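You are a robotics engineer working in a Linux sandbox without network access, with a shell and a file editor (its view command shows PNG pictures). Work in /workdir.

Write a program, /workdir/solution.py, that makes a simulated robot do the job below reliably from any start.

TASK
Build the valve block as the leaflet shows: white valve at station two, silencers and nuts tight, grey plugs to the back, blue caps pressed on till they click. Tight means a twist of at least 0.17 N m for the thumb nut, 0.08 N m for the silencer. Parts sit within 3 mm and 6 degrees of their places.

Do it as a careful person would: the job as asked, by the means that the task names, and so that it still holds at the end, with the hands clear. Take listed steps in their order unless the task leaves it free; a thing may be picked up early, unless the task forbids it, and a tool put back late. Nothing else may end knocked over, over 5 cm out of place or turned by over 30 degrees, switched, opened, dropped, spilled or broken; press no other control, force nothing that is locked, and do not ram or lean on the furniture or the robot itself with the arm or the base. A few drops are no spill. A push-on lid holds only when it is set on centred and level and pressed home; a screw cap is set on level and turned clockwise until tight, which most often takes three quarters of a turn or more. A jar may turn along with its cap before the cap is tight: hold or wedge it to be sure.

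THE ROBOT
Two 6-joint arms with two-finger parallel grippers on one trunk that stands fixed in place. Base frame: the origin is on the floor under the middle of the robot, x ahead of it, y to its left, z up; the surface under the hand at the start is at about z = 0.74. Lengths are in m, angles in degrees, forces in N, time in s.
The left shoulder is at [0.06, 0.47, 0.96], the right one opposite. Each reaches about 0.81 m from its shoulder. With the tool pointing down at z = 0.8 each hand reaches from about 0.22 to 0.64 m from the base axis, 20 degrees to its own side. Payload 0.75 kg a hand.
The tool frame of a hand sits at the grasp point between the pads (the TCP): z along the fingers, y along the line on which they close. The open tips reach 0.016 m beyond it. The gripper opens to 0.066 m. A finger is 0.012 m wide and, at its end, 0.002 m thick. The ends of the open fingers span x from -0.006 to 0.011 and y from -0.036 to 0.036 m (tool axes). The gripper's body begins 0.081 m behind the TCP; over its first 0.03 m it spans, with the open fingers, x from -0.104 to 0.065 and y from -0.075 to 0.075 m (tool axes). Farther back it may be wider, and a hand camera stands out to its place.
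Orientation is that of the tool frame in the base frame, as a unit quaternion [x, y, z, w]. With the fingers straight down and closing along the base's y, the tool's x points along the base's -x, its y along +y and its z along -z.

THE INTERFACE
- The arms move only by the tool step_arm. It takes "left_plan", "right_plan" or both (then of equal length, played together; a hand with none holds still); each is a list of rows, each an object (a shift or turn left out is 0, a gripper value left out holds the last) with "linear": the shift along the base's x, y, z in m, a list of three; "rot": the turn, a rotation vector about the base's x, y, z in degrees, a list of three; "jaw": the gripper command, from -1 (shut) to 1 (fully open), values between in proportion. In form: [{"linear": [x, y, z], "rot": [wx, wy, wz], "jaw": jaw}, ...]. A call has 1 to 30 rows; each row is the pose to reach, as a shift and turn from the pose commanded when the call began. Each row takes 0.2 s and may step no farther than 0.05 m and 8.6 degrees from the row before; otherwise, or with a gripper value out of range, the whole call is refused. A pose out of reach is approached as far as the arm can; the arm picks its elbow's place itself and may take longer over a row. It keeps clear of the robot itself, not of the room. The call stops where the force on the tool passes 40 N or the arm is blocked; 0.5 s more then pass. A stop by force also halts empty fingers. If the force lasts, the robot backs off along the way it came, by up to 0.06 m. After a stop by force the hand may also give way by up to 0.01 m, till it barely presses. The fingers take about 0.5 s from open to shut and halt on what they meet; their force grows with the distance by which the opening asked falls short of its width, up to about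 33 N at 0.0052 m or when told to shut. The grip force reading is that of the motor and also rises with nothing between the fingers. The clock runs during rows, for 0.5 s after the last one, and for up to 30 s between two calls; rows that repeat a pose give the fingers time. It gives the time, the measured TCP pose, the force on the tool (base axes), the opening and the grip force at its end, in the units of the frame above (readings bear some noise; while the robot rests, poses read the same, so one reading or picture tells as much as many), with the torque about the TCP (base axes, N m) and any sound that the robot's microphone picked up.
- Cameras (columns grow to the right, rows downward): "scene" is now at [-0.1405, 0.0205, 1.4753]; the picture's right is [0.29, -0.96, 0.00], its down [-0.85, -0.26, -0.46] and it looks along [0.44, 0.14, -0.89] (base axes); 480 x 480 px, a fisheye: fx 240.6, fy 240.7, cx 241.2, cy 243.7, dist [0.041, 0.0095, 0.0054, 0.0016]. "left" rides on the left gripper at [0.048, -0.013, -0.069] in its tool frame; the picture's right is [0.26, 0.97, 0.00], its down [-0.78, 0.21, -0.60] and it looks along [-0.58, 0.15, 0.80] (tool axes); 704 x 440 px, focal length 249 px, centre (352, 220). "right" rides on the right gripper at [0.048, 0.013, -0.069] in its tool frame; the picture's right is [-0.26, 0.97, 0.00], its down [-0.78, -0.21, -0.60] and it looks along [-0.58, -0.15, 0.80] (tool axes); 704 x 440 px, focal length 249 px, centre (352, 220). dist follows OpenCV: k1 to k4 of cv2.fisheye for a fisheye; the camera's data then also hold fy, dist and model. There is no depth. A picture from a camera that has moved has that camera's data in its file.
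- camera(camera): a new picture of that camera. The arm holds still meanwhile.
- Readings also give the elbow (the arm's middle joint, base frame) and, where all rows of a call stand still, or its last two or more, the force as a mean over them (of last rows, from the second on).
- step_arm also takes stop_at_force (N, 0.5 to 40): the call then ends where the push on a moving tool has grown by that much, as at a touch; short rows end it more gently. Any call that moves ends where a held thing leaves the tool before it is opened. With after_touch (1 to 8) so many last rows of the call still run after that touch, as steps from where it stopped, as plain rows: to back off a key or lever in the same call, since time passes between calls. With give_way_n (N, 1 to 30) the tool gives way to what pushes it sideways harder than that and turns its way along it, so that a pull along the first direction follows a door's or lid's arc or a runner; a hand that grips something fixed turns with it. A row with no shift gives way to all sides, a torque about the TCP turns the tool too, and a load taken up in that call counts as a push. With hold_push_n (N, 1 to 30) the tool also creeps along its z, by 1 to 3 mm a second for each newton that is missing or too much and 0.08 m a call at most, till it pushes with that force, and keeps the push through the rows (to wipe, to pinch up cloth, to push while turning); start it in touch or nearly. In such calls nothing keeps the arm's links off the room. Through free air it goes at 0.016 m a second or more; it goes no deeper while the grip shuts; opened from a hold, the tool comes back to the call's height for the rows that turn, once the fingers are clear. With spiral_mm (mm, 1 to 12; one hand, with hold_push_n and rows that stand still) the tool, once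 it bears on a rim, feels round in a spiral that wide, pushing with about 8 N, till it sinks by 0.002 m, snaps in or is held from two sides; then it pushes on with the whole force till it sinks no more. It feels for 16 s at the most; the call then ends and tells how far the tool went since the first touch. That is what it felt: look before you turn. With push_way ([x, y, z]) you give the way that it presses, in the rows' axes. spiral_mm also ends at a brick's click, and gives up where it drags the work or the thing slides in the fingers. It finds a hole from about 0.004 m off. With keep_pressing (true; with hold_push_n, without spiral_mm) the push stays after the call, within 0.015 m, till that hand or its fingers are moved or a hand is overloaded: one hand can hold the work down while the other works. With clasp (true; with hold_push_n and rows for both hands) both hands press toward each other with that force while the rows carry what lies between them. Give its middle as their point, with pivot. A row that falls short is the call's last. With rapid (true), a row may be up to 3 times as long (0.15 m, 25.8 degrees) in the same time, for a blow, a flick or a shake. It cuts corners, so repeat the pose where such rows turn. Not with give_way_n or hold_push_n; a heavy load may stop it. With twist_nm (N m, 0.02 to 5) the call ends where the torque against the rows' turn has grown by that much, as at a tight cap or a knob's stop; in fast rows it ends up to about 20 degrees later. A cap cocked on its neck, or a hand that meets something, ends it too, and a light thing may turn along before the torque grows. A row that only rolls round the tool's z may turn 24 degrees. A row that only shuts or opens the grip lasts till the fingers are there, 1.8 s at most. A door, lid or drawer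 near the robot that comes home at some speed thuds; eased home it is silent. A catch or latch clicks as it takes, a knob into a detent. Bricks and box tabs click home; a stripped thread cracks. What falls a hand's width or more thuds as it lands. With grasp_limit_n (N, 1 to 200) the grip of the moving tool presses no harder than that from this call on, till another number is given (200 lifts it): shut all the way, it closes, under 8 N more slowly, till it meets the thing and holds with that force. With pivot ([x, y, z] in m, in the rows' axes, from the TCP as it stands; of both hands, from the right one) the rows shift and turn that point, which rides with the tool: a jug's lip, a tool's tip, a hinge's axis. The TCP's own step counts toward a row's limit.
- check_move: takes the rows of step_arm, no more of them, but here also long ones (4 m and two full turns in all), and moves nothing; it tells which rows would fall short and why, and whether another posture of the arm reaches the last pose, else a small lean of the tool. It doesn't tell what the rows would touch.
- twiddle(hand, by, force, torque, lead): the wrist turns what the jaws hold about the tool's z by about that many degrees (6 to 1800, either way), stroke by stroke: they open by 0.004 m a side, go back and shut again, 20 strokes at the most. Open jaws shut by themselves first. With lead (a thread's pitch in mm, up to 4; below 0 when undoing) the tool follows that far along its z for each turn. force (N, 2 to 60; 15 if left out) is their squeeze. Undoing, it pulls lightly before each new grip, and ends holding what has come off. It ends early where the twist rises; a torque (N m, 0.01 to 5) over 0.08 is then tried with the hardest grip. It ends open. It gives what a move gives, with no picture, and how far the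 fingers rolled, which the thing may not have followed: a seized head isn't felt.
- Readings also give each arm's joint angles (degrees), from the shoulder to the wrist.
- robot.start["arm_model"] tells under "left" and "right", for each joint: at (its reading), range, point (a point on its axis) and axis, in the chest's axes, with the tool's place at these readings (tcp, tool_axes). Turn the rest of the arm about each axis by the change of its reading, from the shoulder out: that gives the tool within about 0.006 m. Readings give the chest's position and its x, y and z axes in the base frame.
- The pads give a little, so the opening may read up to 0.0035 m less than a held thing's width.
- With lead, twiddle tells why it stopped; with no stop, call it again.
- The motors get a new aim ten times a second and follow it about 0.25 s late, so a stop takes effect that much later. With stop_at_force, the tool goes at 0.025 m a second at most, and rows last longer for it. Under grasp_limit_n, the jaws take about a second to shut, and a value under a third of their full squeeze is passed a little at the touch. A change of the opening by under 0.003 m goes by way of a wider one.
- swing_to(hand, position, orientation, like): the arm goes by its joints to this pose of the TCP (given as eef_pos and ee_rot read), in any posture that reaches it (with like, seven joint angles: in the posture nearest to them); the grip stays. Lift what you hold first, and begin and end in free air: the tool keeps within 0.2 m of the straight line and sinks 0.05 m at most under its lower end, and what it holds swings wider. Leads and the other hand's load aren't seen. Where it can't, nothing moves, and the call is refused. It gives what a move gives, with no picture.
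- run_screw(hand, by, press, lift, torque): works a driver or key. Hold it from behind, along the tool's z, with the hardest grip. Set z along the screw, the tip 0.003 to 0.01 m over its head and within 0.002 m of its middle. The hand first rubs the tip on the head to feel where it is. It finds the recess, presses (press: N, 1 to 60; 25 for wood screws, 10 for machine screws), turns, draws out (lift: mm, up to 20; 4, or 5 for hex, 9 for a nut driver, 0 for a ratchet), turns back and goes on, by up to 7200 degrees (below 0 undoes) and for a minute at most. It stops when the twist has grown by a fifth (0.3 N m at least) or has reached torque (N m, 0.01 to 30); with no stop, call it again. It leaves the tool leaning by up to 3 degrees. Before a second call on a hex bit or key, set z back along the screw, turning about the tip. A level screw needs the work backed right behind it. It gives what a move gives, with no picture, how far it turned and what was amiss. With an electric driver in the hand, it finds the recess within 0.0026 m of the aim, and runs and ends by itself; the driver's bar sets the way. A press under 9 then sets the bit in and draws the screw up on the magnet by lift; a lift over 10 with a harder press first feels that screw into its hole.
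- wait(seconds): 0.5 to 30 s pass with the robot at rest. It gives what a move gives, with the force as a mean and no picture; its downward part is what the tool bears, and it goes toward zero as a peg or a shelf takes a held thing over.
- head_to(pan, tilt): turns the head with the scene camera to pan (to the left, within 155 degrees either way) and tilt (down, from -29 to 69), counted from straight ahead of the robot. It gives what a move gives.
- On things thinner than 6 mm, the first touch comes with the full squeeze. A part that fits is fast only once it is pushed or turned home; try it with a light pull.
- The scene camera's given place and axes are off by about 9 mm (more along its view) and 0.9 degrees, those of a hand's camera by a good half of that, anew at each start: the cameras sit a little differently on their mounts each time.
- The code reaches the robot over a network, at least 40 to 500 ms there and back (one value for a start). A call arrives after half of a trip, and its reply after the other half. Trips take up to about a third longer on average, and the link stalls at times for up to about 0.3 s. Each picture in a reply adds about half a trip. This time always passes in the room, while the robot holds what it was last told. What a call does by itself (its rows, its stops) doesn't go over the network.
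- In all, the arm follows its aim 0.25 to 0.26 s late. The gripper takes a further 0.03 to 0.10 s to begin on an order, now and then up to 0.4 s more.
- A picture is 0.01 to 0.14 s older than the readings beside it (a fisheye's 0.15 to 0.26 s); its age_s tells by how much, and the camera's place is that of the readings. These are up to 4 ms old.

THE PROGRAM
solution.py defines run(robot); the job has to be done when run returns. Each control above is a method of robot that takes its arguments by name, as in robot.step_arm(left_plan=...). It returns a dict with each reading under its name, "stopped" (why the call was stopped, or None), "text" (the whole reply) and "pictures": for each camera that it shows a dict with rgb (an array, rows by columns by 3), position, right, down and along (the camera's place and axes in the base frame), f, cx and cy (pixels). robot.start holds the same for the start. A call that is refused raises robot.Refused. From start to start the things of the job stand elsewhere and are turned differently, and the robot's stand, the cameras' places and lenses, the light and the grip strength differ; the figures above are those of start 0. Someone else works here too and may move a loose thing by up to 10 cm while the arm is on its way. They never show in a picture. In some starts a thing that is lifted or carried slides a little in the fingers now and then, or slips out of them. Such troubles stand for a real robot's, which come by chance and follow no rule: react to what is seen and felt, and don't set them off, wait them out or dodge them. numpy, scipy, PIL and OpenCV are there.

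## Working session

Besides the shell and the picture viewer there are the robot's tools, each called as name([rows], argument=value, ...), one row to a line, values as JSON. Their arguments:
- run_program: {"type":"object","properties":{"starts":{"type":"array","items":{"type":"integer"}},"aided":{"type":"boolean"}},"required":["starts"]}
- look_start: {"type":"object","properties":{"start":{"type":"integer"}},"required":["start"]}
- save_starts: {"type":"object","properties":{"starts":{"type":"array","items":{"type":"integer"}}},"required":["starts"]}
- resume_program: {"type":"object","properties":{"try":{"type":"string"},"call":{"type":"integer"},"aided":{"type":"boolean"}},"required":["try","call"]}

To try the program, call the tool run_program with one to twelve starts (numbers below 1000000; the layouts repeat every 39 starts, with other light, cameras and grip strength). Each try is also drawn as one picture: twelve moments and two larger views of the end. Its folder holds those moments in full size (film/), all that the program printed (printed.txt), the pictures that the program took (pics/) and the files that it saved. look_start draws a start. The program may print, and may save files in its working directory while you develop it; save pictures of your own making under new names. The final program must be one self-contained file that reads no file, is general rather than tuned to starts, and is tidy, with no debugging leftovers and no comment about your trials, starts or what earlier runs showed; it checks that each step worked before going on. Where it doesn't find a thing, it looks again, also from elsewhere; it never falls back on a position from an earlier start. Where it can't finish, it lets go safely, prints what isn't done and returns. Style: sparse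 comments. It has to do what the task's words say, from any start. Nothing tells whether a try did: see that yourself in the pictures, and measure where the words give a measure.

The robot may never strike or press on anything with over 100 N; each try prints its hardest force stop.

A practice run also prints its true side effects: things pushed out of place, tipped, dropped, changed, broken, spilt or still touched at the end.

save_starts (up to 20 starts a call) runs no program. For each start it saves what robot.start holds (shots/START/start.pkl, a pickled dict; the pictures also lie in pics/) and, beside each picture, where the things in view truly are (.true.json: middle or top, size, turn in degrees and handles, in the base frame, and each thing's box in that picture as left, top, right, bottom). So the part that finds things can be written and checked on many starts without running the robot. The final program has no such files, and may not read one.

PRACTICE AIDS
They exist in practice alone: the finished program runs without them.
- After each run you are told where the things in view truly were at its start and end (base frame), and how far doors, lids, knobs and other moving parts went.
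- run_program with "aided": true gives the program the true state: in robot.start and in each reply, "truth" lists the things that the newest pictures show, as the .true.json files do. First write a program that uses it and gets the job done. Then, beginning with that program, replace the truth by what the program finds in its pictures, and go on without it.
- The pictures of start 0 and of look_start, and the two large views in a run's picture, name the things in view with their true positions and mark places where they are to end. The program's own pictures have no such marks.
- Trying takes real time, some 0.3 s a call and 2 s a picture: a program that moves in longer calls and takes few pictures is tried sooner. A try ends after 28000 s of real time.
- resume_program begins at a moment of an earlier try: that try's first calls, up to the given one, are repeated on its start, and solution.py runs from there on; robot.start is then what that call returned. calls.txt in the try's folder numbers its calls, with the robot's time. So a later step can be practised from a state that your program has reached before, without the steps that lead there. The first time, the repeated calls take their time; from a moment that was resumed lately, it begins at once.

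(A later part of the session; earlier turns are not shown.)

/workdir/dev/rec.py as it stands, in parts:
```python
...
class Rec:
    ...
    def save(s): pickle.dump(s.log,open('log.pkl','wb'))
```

```bash
cd /workdir; cat src/j_job.py
```

```text
# ---------------------------------------------------------------- the job

PROBES = ((0, 0), (0, 0), (0, 0), (1.5, 0), (-1.5, 0), (0, 1.2), (0, -1.2))
BAR_PROBES = ((0, 0), (0, 0), (1.6, 0), (-1.6, 0), (3.2, 0), (-3.2, 0))


def first(moves):
    return next(filter(None, moves), None)


class Job(Bench):
    site = None

    def steps_left(self):
        return [(kind, seat) for kind, seat in STEPS if all(norm((t.seat - seat)[:3, 3]) > 1 for t in self.mounted())]

    def places(self, kind, rests, relief):
        """Poses in which a part could be set down on free parts of the table or the rest."""
        points, spots = self.table_points, []
        room = relief.room(points) - min(SHAPES[kind].radius, 30)
        left, right = (np.maximum(520, norm(points - SHOULDER[hand], axis=1)) for hand in HANDS)
        both = np.maximum(left, right)
        for far, count, least, apart, worth in ((both, 5, 16, 70, 4), (both, 9, 4, 40, 2), (left, 11, 16, 70, 4), (right, 13, 16, 70, 4)):
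            for k in np.argsort(far - worth * np.minimum(room, 45)):
                if len(spots) < count and room[k] > least and all(norm(points[k] - spot) > apart for spot in spots):
                    spots.append(points[k])
        poses = [tr(*spot) @ rz(a) @ rest for spot in spots for a in range(0, 360, 30) for rest in rests]
        ribs = [tr(*t.T[:2, 3], TABLE + 15) @ rz(yaw_of(t.T) + a) @ tr(y=y) for t in self.things
                for a in (0, 180) for y in (-28, 28) if t.kind == "rest" and kind in LONG]
        return [T for level, lot in ((TABLE, poses), (TABLE + 20, ribs)) for T in lot
                if relief.over(apply(T, SHAPES[kind].edges[:, :3]) * [1, 1, 0], 4) >= -level]

    def next_move(self, things, seat, lane=(), spare_grips=()):
        """The first move on the cheapest way to bring one of the things to the seat, or out of the lane."""
        kind, arms = things[0].kind, self.arms
        staying = self.others(*things) if len(things) == 1 else self.things
        grips, relief, later = [*grips_for(kind), *spare_grips], Relief(staying), Relief(staying, lane)
        picks = np.array([grip_costs(arms, grips, t.T, Relief(self.others(t)), 12) for t in things])
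        seats, ends = seat_costs(arms, kind, self.manifold.T, seat, relief)
        ends = np.pad(ends, ((0, 0), (0, 0), (0, len(spare_grips))), constant_values=np.inf)
        goals, handling = [(None, T) for T in seats], HANDLING * (1 + max(t.handled for t in things) ** 2 / 2)
        if lane or (picks.min(0) + ends.min(0)).min() > handling and picks.min() < np.inf:
            rests = KINDS[kind].rests if max(tilt_of(t.T) for t in things) > 45 else KINDS[kind].rests[:1]
            places = self.places(kind, rests, later)
            puts = np.min([[grip_costs(arms, grips, tr(z=fall) @ T, relief, 12) + fall for T in places]
                           for fall in ((0, 11, 24) if kind == "seal" else [0])], axis=0).reshape(-1, 2, len(grips))
            again = np.array([grip_costs(arms, grips, tr(x=6) @ T, later, 16) for T in places]).reshape(puts.shape)
            onward = direct = np.minimum(ends.min(0), 100) if lane else ends.min(0)
            for _ in range(3):
                through = puts + handling + (np.maximum(again, puts) + onward).min((1, 2), keepdims=True)
                onward = np.minimum(direct, through.min(0, initial=np.inf))
            ends = np.vstack([ends + (np.inf if lane else 0), through])
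            goals += [(T, None) for T in places]
        costs = picks[:, None] + ends
        thing, goal, arm, grip = np.unravel_index(costs.argmin(), costs.shape)
        return Move(things[thing], arms[arm], grips[grip], *goals[goal]) if costs.min() < np.inf else None

    def move_aside(self, thing, lane, site):
        seat = min((seat for kind, seat in STEPS if kind == thing.kind), key=lambda s: norm((site @ s - thing.T)[:2, 3]))
        return self.next_move([thing], inv(self.manifold.T) @ site @ seat, lane + block_before(thing.kind, site))

    def early_move(self):
        """A move that takes away a part which the growing block would shut in."""
        fixed, site = self.others(*self.loose()), self.manifold.T
        for thing in self.loose():
            now, later = (grip_costs(self.arms, grips_for(thing.kind), thing.T, Relief(fixed, block), 12).min()
                          for block in ([], block_before(thing.kind, site) + block_before(thing.kind, tr(8) @ site)))
            if later > now + 100 and (move := self.move_aside(thing, [self.lane(site)], site)):
                return move
        return None

    def clearing_move(self, thing, seat):
        """A move that takes away one of the parts without which the thing could be brought to the seat."""
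        everything, in_way = self.things, []
        others = sorted(self.loose(), key=lambda t: -norm(t.middle() - thing.middle()))[:-1]
        self.things = self.others(*others)
        wanted = self.next_move([thing], seat)
        for other in others if wanted else []:
            self.things.append(other)
            if move := self.next_move([thing], seat):
                wanted = move
            else:
                in_way.append(self.things.pop())
        self.things = everything
        lane = [t.middle() + lattice((-45, 45), (-45, 45), [0]) for t in (thing, *in_way)]
        if in_way and wanted.seat is None:
            lane.append(apply(wanted.place, 1.2 * thing.shape.points))
        return first(self.move_aside(other, lane, self.manifold.T) for other in in_way)

    def pick(self, arm, thing, grip):
        """Returns False, with the hand empty, if the thing turns out to lie otherwise."""
        relief, T = Relief(self.others(thing)), thing.T @ grip.T
        views = np.array([tr(z=up) @ T @ tr(z=-back) for up, back in ((10, 50), (30, 50), (60, 50), (50, 20), (40, 0))])
        if thing.kind == "bar":
            views = np.vstack([pose(108 * unit(T[:3, 0] * [1, 1, 0]) - 36 * T[:3, 0]) @ views, views])
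        self.travel(arm, views[np.argmin(np.isinf(arm.strain(views) + relief.crowding(tr(z=-10) @ views, OPEN)))])
        arm.jaws(OPEN)
        if not self.locate(arm.look(), thing):
            return False
        openings = [min(OPEN, grip.width + play) for play in (24, 18, 12)]
        arm.jaws(min(openings, key=lambda width: relief.crowding((thing.T @ grip.T)[None], width)[0]))
        for _ in range(3):
            arm.home_in(tr(z=-2) @ over_table(thing.T @ grip.T, grip.width, 1.5), PAD, 1.3)
            cov = BAR_PLAY if thing.kind == "bar" else doubt(thing.shape, thing.T, spread(2, 2, 1, 1, 1, 1))
            fit = arm.look().fit(thing.shape, thing.T, cov, (8, 6, 4, 3, 2, 2), self.others(thing))
            if fit.quality < 0.33:
                arm.lift(40)
                return False
            thing.T = fit.T
            if norm(arm.miss(thing.T @ grip.T, PAD)[:3] / (1, 1, 1.5 + 2 * arm.fell_short)) < 2.2:
                break
        if arm.force[2] > 10:
            arm.unload()
        arm.jaws(0)
        if abs(arm.width + 1 - grip.width) > 3.5:
            arm.jaws(openings[-1])
            arm.lift(40)
            return False
        pads = tr(*PAD)
        off = twist_of(inv(arm.tool() @ pads) @ thing.T @ grip.T @ pads) * [1, 0, 1, 0.5, 1, 0]
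        arm.held, arm.grip, arm.source = thing, pads @ pose(off[:3], off[3:]) @ inv(grip.T @ pads), thing.T
        return True

    def let_go(self, arm, play):
        arm.unload()
        arm.jaws(arm.width + play)
        arm.held = None
        arm.lift(55)

    def put(self, arm, place):
        def lowest():
            return over_table(place @ inv(arm.grip), arm.width)

        thing, middle = arm.held, apply(place, arm.held.shape.middle)
        self.travel(arm, tr(z=22) @ lowest())
        with contextlib.suppress(Trouble):
            self.see_held(arm.look())
        point = apply(arm.grip, thing.shape.middle)
        arm.home_in(tr(z=6) @ lowest(), point, 4)
        arm.sink(pose(arm.miss(lowest(), point)[:3] * [-1, -1, 0]) @ lowest(), point, 8)
        miss = arm.miss(lowest(), point)
        if -miss[2] > 12:
            self.table_points = self.table_points[norm((self.table_points - middle)[:, :2], axis=1) > 30]
            raise Trouble(f"the {thing.kind} doesn't come down on the table")
        thing.T = pose(miss[:3] * [-1, -1, 0]) @ yawed(middle, -miss[5]) @ place
        thing.handled += 1
        self.let_go(arm, 13)

    def set_down(self, arm):
        relief, grip = Relief(self.others(arm.held)), Grip(inv(arm.grip), arm.width, 0)
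        places = self.places(arm.held.kind, KINDS[arm.held.kind].rests, relief)
        costs = [grip_costs([arm], [grip], T, relief, 12)[0, 0] + tilt_of(T) for T in places]
        back = 0 if arm.held.kind in LONG and arm.source[2, 3] < TABLE + 22 else 1e3
        self.put(arm, [arm.source, *places][np.argmin([back, *costs])])

    def aim_at_seat(self, arm, seat, close=False):
        """Looks at the held part and the manifold. Returns the tool's pose with the part on its seat."""
        picture = arm.look()
        self.see_held(picture)
        if arm.held.kind == "coil" and not close and lacks_lamp(picture, arm.held):
            arm.grip = arm.grip @ tr(z=27.8) @ ry(180)
            raise Trouble("the coil is upside down")
        if not (self.follow(picture) or close):
            raise Trouble("the manifold isn't where it was")
        T = self.manifold.T @ seat
        if not KINDS[arm.held.kind].period:
            T = T @ rz(yaw_of(inv(T) @ arm.tool() @ arm.grip))
        return T @ inv(arm.grip)

    def depth_error(self, arm, seat):
        """A part that has missed rests at a known height, which tells how far its distance was misjudged."""
        foot, eye = (arm.tool() @ arm.grip)[:3, 3], arm.camera()[:3, 3]
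        off = foot[2] - (TABLE + seat[2, 3] + ENTRIES[arm.held.kind][0] - 0.5)
        return (foot - eye) / (foot - eye)[2] * off * (1.5 < abs(off) < 5)

    def insert(self, arm, seat):
        """Brings the held part onto its pins, stud or port."""
        kind = arm.held.kind
        lead_in, on = ENTRIES[kind]
        goal, error = self.manifold.T @ seat @ inv(arm.grip), 0
        for attempt, probe in enumerate(BAR_PROBES if kind == "bar" else PROBES):
            if kind in TWISTS:
                goal = goal @ rz(-160 - arm.joints(goal)[5])
            self.travel(arm, tr(z=lead_in + 16) @ goal)
            goal = self.aim_at_seat(arm, seat)
            if kind in TWISTS and (norm(arm.grip[:2, 3]) > 4 or tilt_of(DOWN @ arm.grip) > 7):
                raise Trouble(f"the {kind} sits askew in the fingers")
            aim = pose((goal[:3, :2] @ probe + error) * [1, 1, 0]) @ goal
            arm.home_in(tr(z=lead_in) @ aim, arm.grip[:3, 3], 0.9)
            arm.sink(aim, arm.grip[:3, 3], guided=(lead_in - 5) * (kind not in TWISTS))
            miss = arm.miss(self.aim_at_seat(arm, seat, close=True), arm.grip[:3, 3])
            if -miss[2] < on and norm(miss[:2]) < 2 + arm.held.shape.radius / 20 and self.make_fast(arm):
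                return
            error = self.depth_error(arm, seat) * (attempt % 2 == 1 and kind != "bar")
            arm.lift(lead_in + 10)
            if kind == "nut" and attempt and -miss[2] < 2 and norm(miss[:2]) < 2:
                arm.grip = arm.grip @ tr(z=14) @ rx(180)
                raise Trouble("the nut is upside down")
        raise Trouble(f"the {kind} doesn't go on")

    def make_fast(self, arm):
        """Presses a cap till it clicks, or starts a thread and tries it with a light pull."""
        if arm.held.kind == "cap":
            for push in (20, 26, 32):
                if arm.snapped:
                    break
                arm.ease(push)
            arm.ease(5)
            return arm.snapped
        if arm.held.kind in TWISTS:
            arm.ease(6)
            arm.roll(165, twist_nm=0.08)
            height = arm.tool()[2, 3]
            arm.lift(6)
            return -arm.force[2] > 8 + (arm.tool()[2, 3] - height) / 2
        return True

    def take_hold(self, arm, thing, height, roll):
        """Grips a part on its thread anew, with the wrist rolled to that angle. Returns whether it holds."""
        width, point = PINCHES[thing.kind][0][1], PAD * [0.4, 1, 1]

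        def aim():
            T = thing.T @ tr(z=height) @ DOWN @ tr(*-point)
            return T @ yawed(point, roll - arm.joints(T)[5])

        arm.ease()
        arm.jaws(width + 6)
        if arm.miss(aim(), point)[2] > 4:
            arm.lift(20)
        arm.roll(roll)
        self.follow(arm.look())
        miss = arm.miss(aim(), point)
        if norm(miss[:3] / (1, 1, 2.5)) > 1.3 or norm(miss[3:5]) > 1.5:
            arm.home_in(tr(z=-2.5) @ aim(), point, 0.8, thing.shape.points[:, 2].max() + 7 - height)
            arm.ease()
        arm.jaws(0)
        return abs(arm.width + 1.7 - width) < 2.7

    def tighten(self, arm, thing):
        """Runs a started thread down and turns it on in short steps. Returns whether it came tight."""
        height, twist = TWISTS[thing.kind]
        across = wrap(arm.joints(self.manifold.T @ pose(thing.seat[:3, 3]) @ DOWN)[5], 180)
        for _ in range(4):
            for _ in range(8):
                if self.take_hold(arm, thing, PINCHES[thing.kind][0][0][2, 3], -163) and arm.roll(165, twist_nm=0.07):
                    break
            twists = []
            for _ in range(4):
                if self.take_hold(arm, thing, height, across - 14):
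                    for _ in range(7):
                        arm.roll(arm.aim[5] + 4)
                        twists.append(arm.torque[2])
                        if sum(t >= twist for t in twists[-3:]) > 1:
                            return True
                    if np.mean(twists[-4:]) < 0.09:
                        break
        return False

    def sits_well(self, picture, thing):
        off = self.off_seat(picture, thing)
        return off is not None and norm(off[:3, 3]) < 2.7 and norm(turn_of(off)) < 4.5

    def fell_into_place(self, thing, seat):
        """Takes a dropped part as mounted if it is seen to sit on the seat."""
        found = thing.T
        if norm((found - self.manifold.T @ seat)[:3, 3]) < 4:
            thing.seat = seat
            self.place_assembly()
            if self.doubtful([thing]):
                thing.seat, thing.T = None, found
        return thing.seat is not None

    def secure(self, arm, seat):
        """Tightens the part on the seat if it has a thread, lets go of it and checks it."""
        thing, arm.held = arm.held, None
        thing.seat, done = seat, False
        self.place_assembly()
        try:
            tight = thing.kind in TWISTS and self.tighten(arm, thing)
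            self.let_go(arm, 8)
            arm.jaws(OPEN)
            fast = tight or thing.kind == "cap" and arm.snapped
            views = itertools.chain([arm.look()], (self.view(thing.middle(), 170, turn, arm=arm) for turn in (0, 60, -60)))
            done = any(self.follow(picture) and self.sits_well(picture, thing) or fast for picture in views)
        finally:
            thing.seat = seat if done else None
        if not done:
            raise Trouble(f"the {thing.kind} doesn't sit right")
        if thing.kind in TWISTS and not tight:
            print(f"Not sure that the {thing.kind} at {seat[0, 3]:.0f} mm is tight.")

    def carry_out(self, move):
        if move is None:
            raise Trouble("there is no way to handle a part")
        thing, arm, grip, place, seat = move
        if not self.pick(arm, thing, grip):
            return
        arm.snapped = False
        started = seat is not None and thing.kind in TWISTS and norm((thing.T - self.manifold.T @ seat)[:3, 3]) < 9
        if not (started and self.make_fast(arm)):
            if arm.lift(40) or arm.width < 5:
                raise Trouble(f"the {thing.kind} wasn't lifted")
            if seat is None:
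                self.put(arm, place)
                return
            self.insert(arm, seat)
        self.secure(arm, seat)

    def advance(self):
        """Makes one move toward filling the next seat."""
        kind, seat = self.steps_left()[0]
        for _ in range(3):
            if not self.loose(kind):
                self.find_missing()
        deck = apply(self.manifold.T, self.manifold.shape.points)
        things = [t for t in self.loose(kind) if gap(deck, t.middle()) < 0][:1] or self.loose(kind)
        if not things:
            raise Impasse(f"a {kind} wasn't found")
        if kind == "seal" and self.fell_into_place(things[0], seat):
            return
        move = (self.early_move() or self.next_move(things, seat) or first(self.clearing_move(t, seat) for t in things)
                or self.next_move(things, seat, spare_grips=rough_grips(kind)))
        if move is None:
            self.forget(things[0])
        self.carry_out(move)

    def lane(self, T):
        """The corners of the strip of table that the manifold sweeps on its way to T."""
        corners = lattice((-175, 175), (-75, 75), (0, 10))
        return np.vstack([apply(self.manifold.T, corners * [0.9, 0.6, 1]), apply(T, corners)])

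    def in_lane(self, T, margin=0):
        planes = ConvexHull(self.lane(T)[:, :2]).equations
        return [t for t in self.others(self.manifold, *self.mounted())
                if (apply(t.T, t.shape.edges[:, :3])[:, :2] @ planes[:, :2].T + planes[:, 2] < margin).all(1).any()]

    def best_site(self):
        """A better place for the manifold, if it is worth the work and its posts are still free."""
        picks = {kind: [grip_costs(self.arms, grips_for(kind), t.T) for t in sorted(self.loose(kind), key=lambda t: t.T[1, 3])]
                 for kind in PINCHES}

        def work(T):
            way = norm((T - self.manifold.T)[:2, 3])
            if way and any(t.kind not in PINCHES for t in self.in_lane(T, -5)):
                return np.inf
            clearing = sum(HANDLING * (3 if t.kind in LONG else 1) for t in self.in_lane(T))
            total = (way > 0) * (25 + way / 4 + clearing + max(0, 440 - T[0, 3]))
            for kind in PINCHES:
                seats = sorted((seat for k, seat in self.steps_left() if k == kind), key=lambda seat: (T @ seat)[1, 3])
                for pick, seat in zip(picks[kind], seats):
                    ends = seat_costs(self.arms, kind, tr(18 if way else 8) @ T, seat)[1].min(0)
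                    total += min((pick + ends).min() - min(pick.min(), 1e3), ends.min() + (100 if kind == "seal" else 20), 1e3)
            return total

        here = self.manifold.T
        square = np.clip(wrap(-90 - yaw_of(here), 180), -15, 15)
        sites = [tr(-pull, side * pull) @ here @ rz(square * min(1, pull / 60)) for pull, side in lattice(range(30, 200, 20), (-0.3, 0, 0.3))]
        best = min([here] + sites * len(self.loose("bar")), key=work)
        return None if best is here else best

    def drag(self, stud, by):
        """Draws one end of the manifold along by its post."""
        grips, T = pinches(tr(*stud, 52), range(0, 360, 15), 16, 0), self.manifold.T
        post = [c for c in self.manifold.shape.corners if norm(c[:, :2].mean(0) - stud) < 1]
        relief = Relief(self.others(self.manifold), [apply(T, c) for c in self.manifold.shape.corners if not any(c is p for p in post)])
        along = abs(np.array([(T @ grip.T)[:3, 1] for grip in grips]) @ unit(by))
        costs = grip_costs(self.arms, grips, T, relief, 18) + grip_costs(self.arms, grips, pose(by) @ T) / 3 + 60 * (1 - along)
        if costs.min() == np.inf:
            raise Trouble("the manifold is out of reach")
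        k, n = np.unravel_index(costs.argmin(), costs.shape)
        arm, grip = self.arms[k], grips[n]
        self.travel(arm, tr(z=55) @ T @ grip.T)
        arm.jaws(40)
        if not self.see_manifold(arm.look()):
            raise Trouble("the manifold isn't where it was")
        arm.home_in(tr(z=-2) @ self.manifold.T @ grip.T, PAD, 2)
        arm.jaws(0)
        arm.ease()
        start = arm.tool()
        arm.move([arm.joints(pose(s * (by + 14 * unit(by))) @ start) for s in np.r_[np.linspace(0.1, 1, 10), 1]])
        arm.ease()
        moved = self.manifold.T[:3, :3].T @ -arm.miss(start, PAD)[:3]
        arm.jaws(34)
        arm.lift(60)
        self.belief.put_manifold(self.manifold.T @ tr(moved[0], 0.63 * moved[1]) @ rz(0.23 * moved[1] * np.sign(stud[0])), 8, 3)
        self.place_assembly()
        self.find_manifold(arm)

    def bring_manifold(self):
        """Clears the way or makes one pull toward the site."""
        ways = [apply(inv(self.manifold.T) @ self.site, (*stud, 0)) - (*stud, 0) for stud in STUDS]
        stud, (x, y, _) = max(zip(STUDS, ways), key=lambda pair: abs(pair[1][1]))
        if abs(y) < 12:
            self.site = self.best_site()
        elif in_way := [t for t in self.in_lane(self.site) if t.kind in PINCHES]:
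            self.carry_out(first(self.move_aside(thing, [self.lane(self.site)], self.site) for thing in in_way))
        else:
            y = np.clip(y * (0.8 if min(abs(way[1]) for way in ways) > 20 else 1), -65, 65)
            self.drag(stud, self.manifold.T[:3, :2] @ (np.clip(x, -0.5 * abs(y), 0.5 * abs(y)), y))

    def recover(self):
        """Empties the hands and takes stock again."""
        for arm in self.arms:
            if arm.held and arm.width < 5:
                arm.held.T = arm.tool() @ arm.grip
                self.forget(arm.held)
                arm.held = None
            if arm.held:
                self.find_manifold(arm)
                self.set_down(arm)
            elif arm.width < 30:
                arm.jaws(arm.width + 8)
        self.find_manifold()
        if self.last_loss is not None:
            uncovered = [t for t in self.mounted() if "valve" in t.kind and self.steps_left()[0][0] in ("valve", "white valve", "bar")]
            for thing in self.doubtful(uncovered):
                self.things.remove(thing)
            self.find_missing()
        self.site = self.best_site()

    def fill_seat(self):
        """Works on the next seat, through some troubles, till it is filled."""
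        left, upset, troubles = len(self.steps_left()), False, 0
        for _ in range(45):
            try:
                if upset:
                    self.recover()
                upset = False
                if self.site is None:
                    self.advance()
                else:
                    self.bring_manifold()
                if len(self.steps_left()) < left:
                    return
            except (Trouble, self.robot.Refused) as trouble:
                print(f"Trouble: {trouble}.")
                upset, troubles = True, troubles + 1
                if troubles > 8:
                    break
        raise Impasse("too many attempts have failed")

    def doubtful(self, left):
        """Those of the mounted parts that no view shows in their places."""
        for arm, turn in itertools.product(self.arms, (0, 70, -70)):
            if left:
                picture = self.view(np.mean([t.middle() for t in left], axis=0), 190, turn, 15, arm)
                left = [t for t in left if not self.sits_well(picture, t)] if self.follow(picture) else left
        return left

    def straighten(self, coil):
        """Squares a coil that has turned on its stem by shutting the fingers on its sides."""
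        frame, width, _ = PINCHES["coil"][0]
        grips = pinches(tr(z=2) @ frame, (0, 180), width, 0)
        costs = grip_costs(self.arms, grips, coil.T, Relief(self.others(coil)), 8, 40)
        if costs.min() < np.inf:
            k, n = np.unravel_index(costs.argmin(), costs.shape)
            arm, grip = self.arms[k], grips[n]
            self.travel(arm, tr(z=50) @ coil.T @ grip.T)
            self.follow(arm.look())
            arm.jaws(width + 8)
            arm.home_in(tr(z=-2) @ coil.T @ grip.T, PAD, 1)
            arm.jaws(0)
            self.let_go(arm, 8)

    def inspect(self):
        """Squares the coils that have turned, then looks over the whole block."""
        yaws = {t: [] for t in self.mounted() if t.kind == "coil"}
        for turn in (0, 70, -70):
            picture = self.view(np.mean([coil.middle() for coil in yaws], axis=0), 190, turn, 15)
            for coil in yaws if self.follow(picture) else []:
                if (off := self.off_seat(picture, coil)) is not None:
                    yaws[coil].append(yaw_of(off))
        for coil, seen in yaws.items():
            if seen and abs(np.mean(seen)) > 3:
                self.straighten(coil)
        for thing in self.doubtful(self.mounted()):
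            print(f"Not sure that the {thing.kind} at {thing.seat[0, 3]:.0f} mm sits right.")

    def build(self):
        self.survey()
        self.site = self.best_site()
        while self.steps_left():
            self.fill_seat()
        self.inspect()

    def finish(self):
        """Empties the hands and takes them clear."""
        for arm in self.arms:
            with contextlib.suppress(Trouble, self.robot.Refused):
                if arm.held and arm.width > 5:
                    self.set_down(arm)
            with contextlib.suppress(Trouble, self.robot.Refused):
                if not arm.held:
                    arm.jaws(max(30, arm.width))
                self.park(arm)
```

```bash
cd /workdir; cat > dev/ends.py <<'E'
import sys, glob, os, re
from PIL import Image, ImageDraw
dirs=sys.argv[2:]
tiles=[]
for d in dirs:
    ps=sorted(glob.glob(d+'/pics/*.png'), key=lambda p:int(os.path.basename(p).split('_')[0]))
    ps=[p for p in ps if 'scene' not in p]
    print(d, len(ps), [os.path.basename(p) for p in ps[-3:]])
    im=Image.open(ps[-1]).convert('RGB')
    ImageDraw.Draw(im).text((5,5), d+' '+os.path.basename(ps[-1]), fill=(255,255,0))
    tiles.append(im)
W,H=704,440
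n=2
out=Image.new('RGB',(W*n,H*((len(tiles)+n-1)//n)))
for i,t in enumerate(tiles): out.paste(t,((i%n)*W,(i//n)*H))
out.save(sys.argv[1])
E
python dev/ends.py /tmp/e1.png runs/051_start200 runs/051_start203 runs/051_start207 runs/051_start210 runs/051_start213 runs/051_start216; python dev/ends.py /tmp/e2.png runs/051_start22* runs/051_start23*
```

```text
runs/051_start200 204 ['1329_left.png', '1331_left.png', '1334_left.png']
runs/051_start203 161 ['1101_right.png', '1103_right.png', '1108_left.png']
runs/051_start207 182 ['1163_left.png', '1165_left.png', '1167_left.png']
runs/051_start210 158 ['1082_left.png', '1084_left.png', '1086_left.png']
runs/051_start213 164 ['1116_left.png', '1118_left.png', '1120_left.png']
runs/051_start216 199 ['1360_left.png', '1362_left.png', '1364_left.png']
runs/051_start220 185 ['1348_left.png', '1350_left.png', '1352_left.png']
runs/051_start223 185 ['1227_left.png', '1231_right.png', '1245_left.png']
runs/051_start226 151 ['995_right.png', '997_right.png', '1002_left.png']
runs/051_start229 205 ['1454_right.png', '1460_left.png', '1462_left.png']
runs/051_start232 184 ['1336_right.png', '1342_left.png', '1344_left.png']
runs/051_start236 155 ['1087_right.png', '1089_right.png', '1094_left.png']
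```

View /tmp/e1.png

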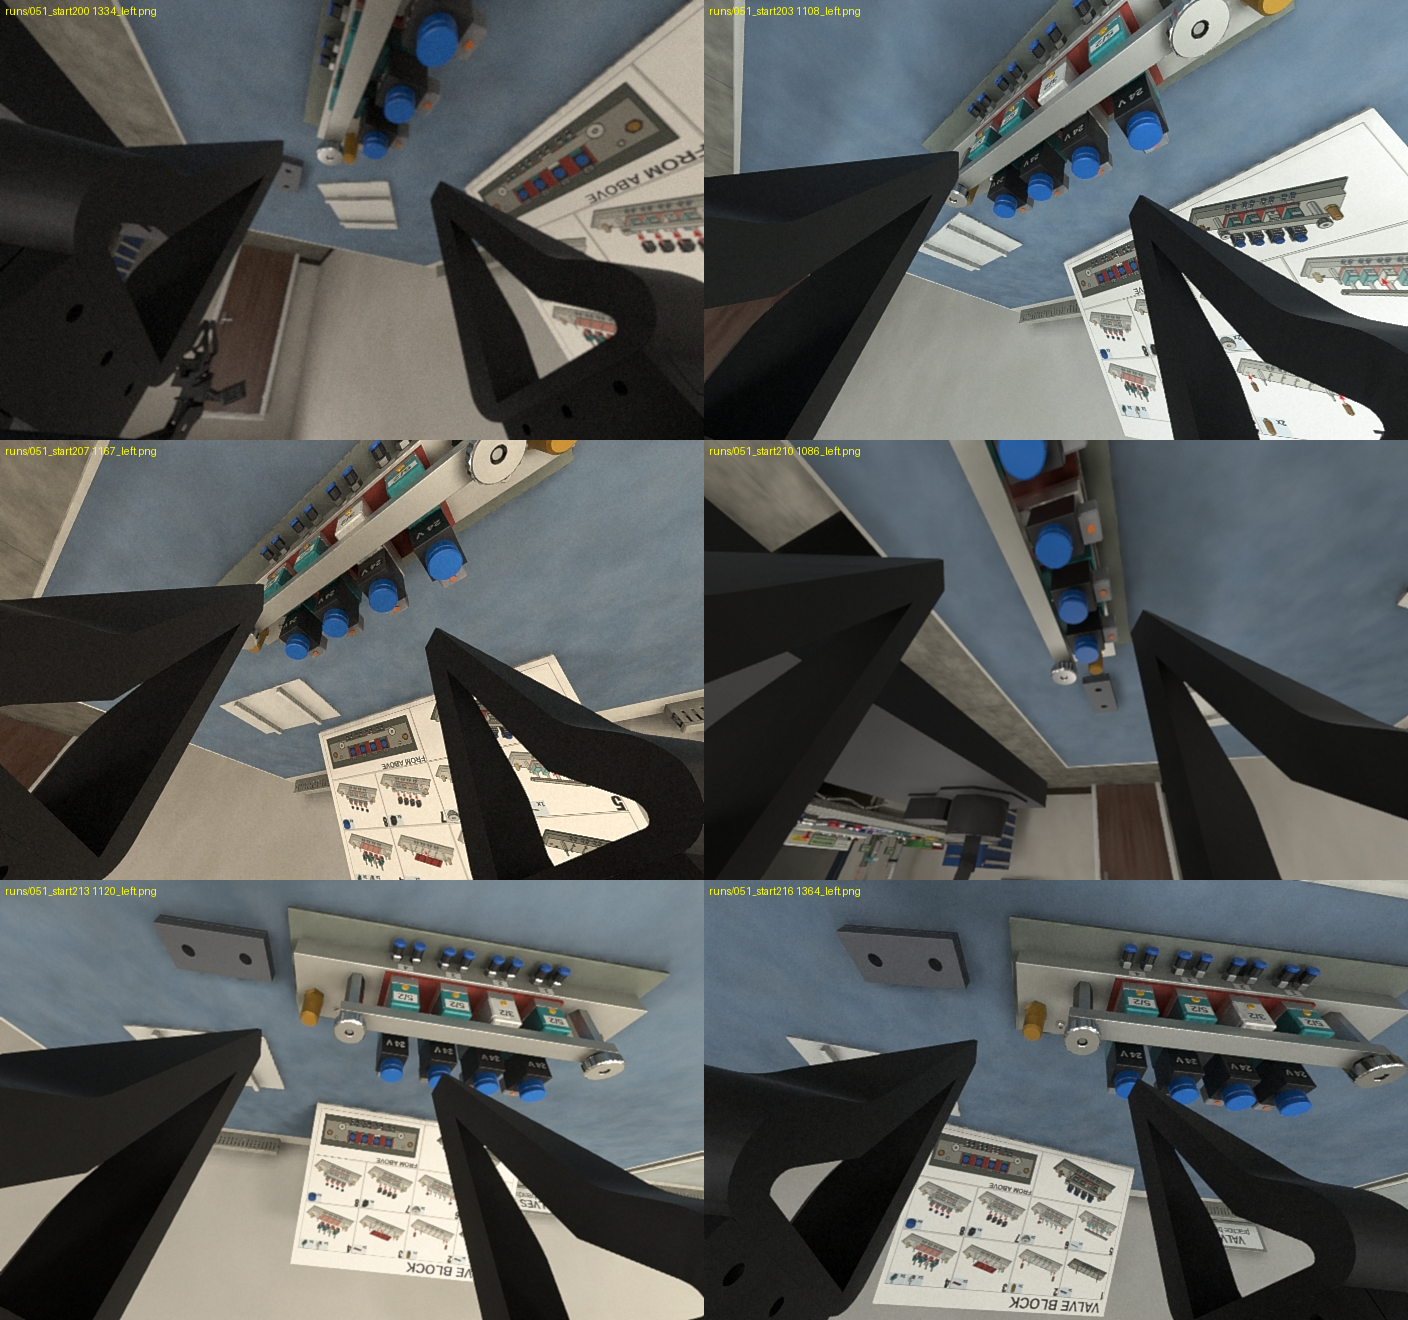

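```bash
cd /workdir; cat > dev/last.py <<'E'
import sys, glob, os
from PIL import Image, ImageDraw
d=sys.argv[2]
ps=sorted(glob.glob(d+'/pics/*.png'), key=lambda p:int(os.path.basename(p).split('_')[0]))
if len(sys.argv)>4:
    sel=[p for p in ps if os.path.basename(p).split('_')[0].lstrip('0') in sys.argv[3:]]
else:
    sel=ps[-int(sys.argv[3]):]
tiles=[]
for p in sel:
    im=Image.open(p).convert('RGB'); ImageDraw.Draw(im).text((5,5), os.path.basename(p), fill=(255,255,0)); tiles.append(im)
W,H=704,440;n=2
out=Image.new('RGB',(W*n,H*((len(tiles)+n-1)//n)))
for i,t in enumerate(tiles): out.paste(t,((i%n)*W,(i//n)*H))
out.save(sys.argv[1])
E
python dev/last.py /tmp/l200.png runs/051_start200 4
```

```text
(no output)
```

View /tmp/l200.png

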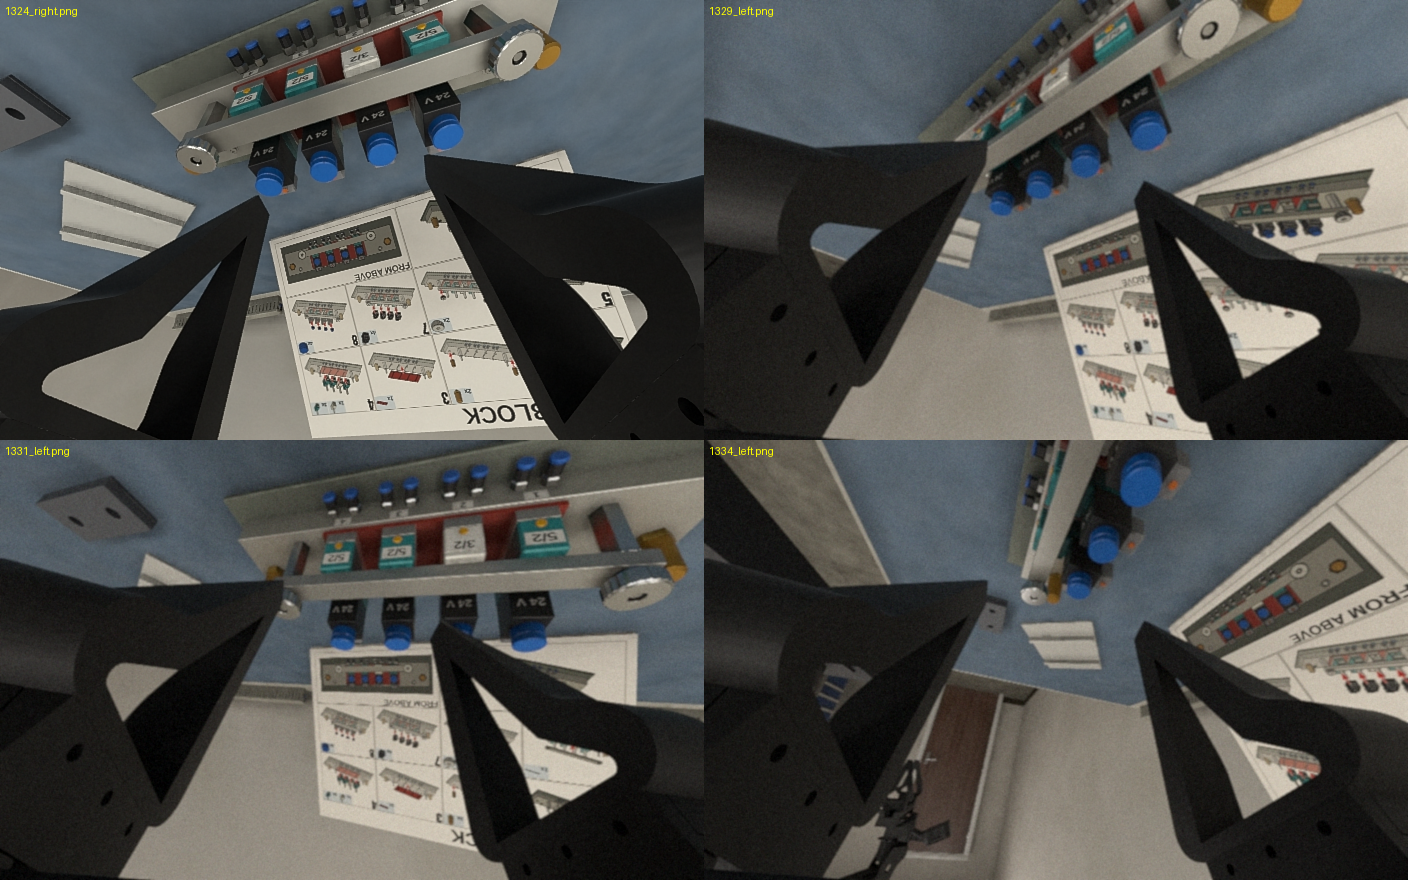

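View /tmp/e2.png

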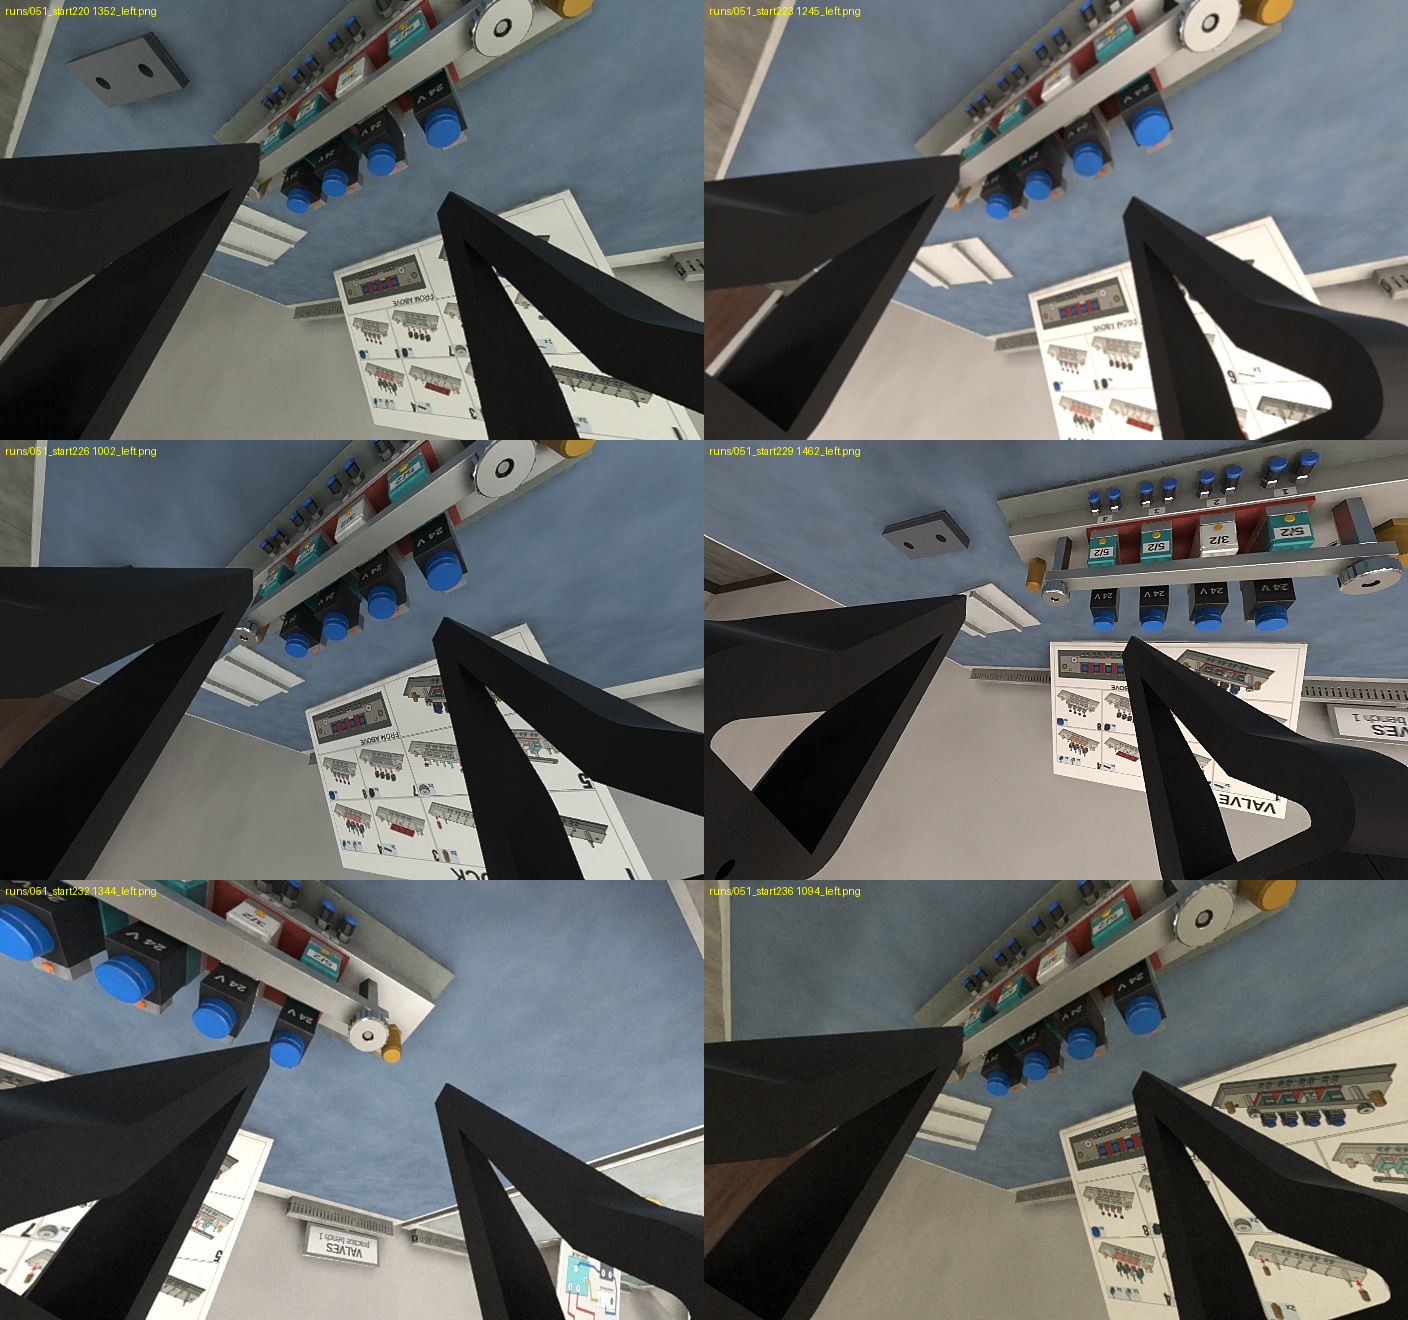

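```bash
cd /workdir; head -3 runs/051_start223/calls.txt; for s in 200 203 207 210 213 216 220 223 226 229 232 236; do echo "== $s"; awk 'NF>4' runs/051_start$s/calls.txt | cut -c1-140 | sed -E 's/^[0-9]+ [0-9.]+ s //' | sort | uniq -c | sort -rn | head -6; done
```

```text
1 4.4 s step_arm
2 5.7 s head_to
3 5.7 s camera
== 200
== 203
== 207
== 210
== 213
== 216
== 220
== 223
== 226
== 229
== 232
== 236
```

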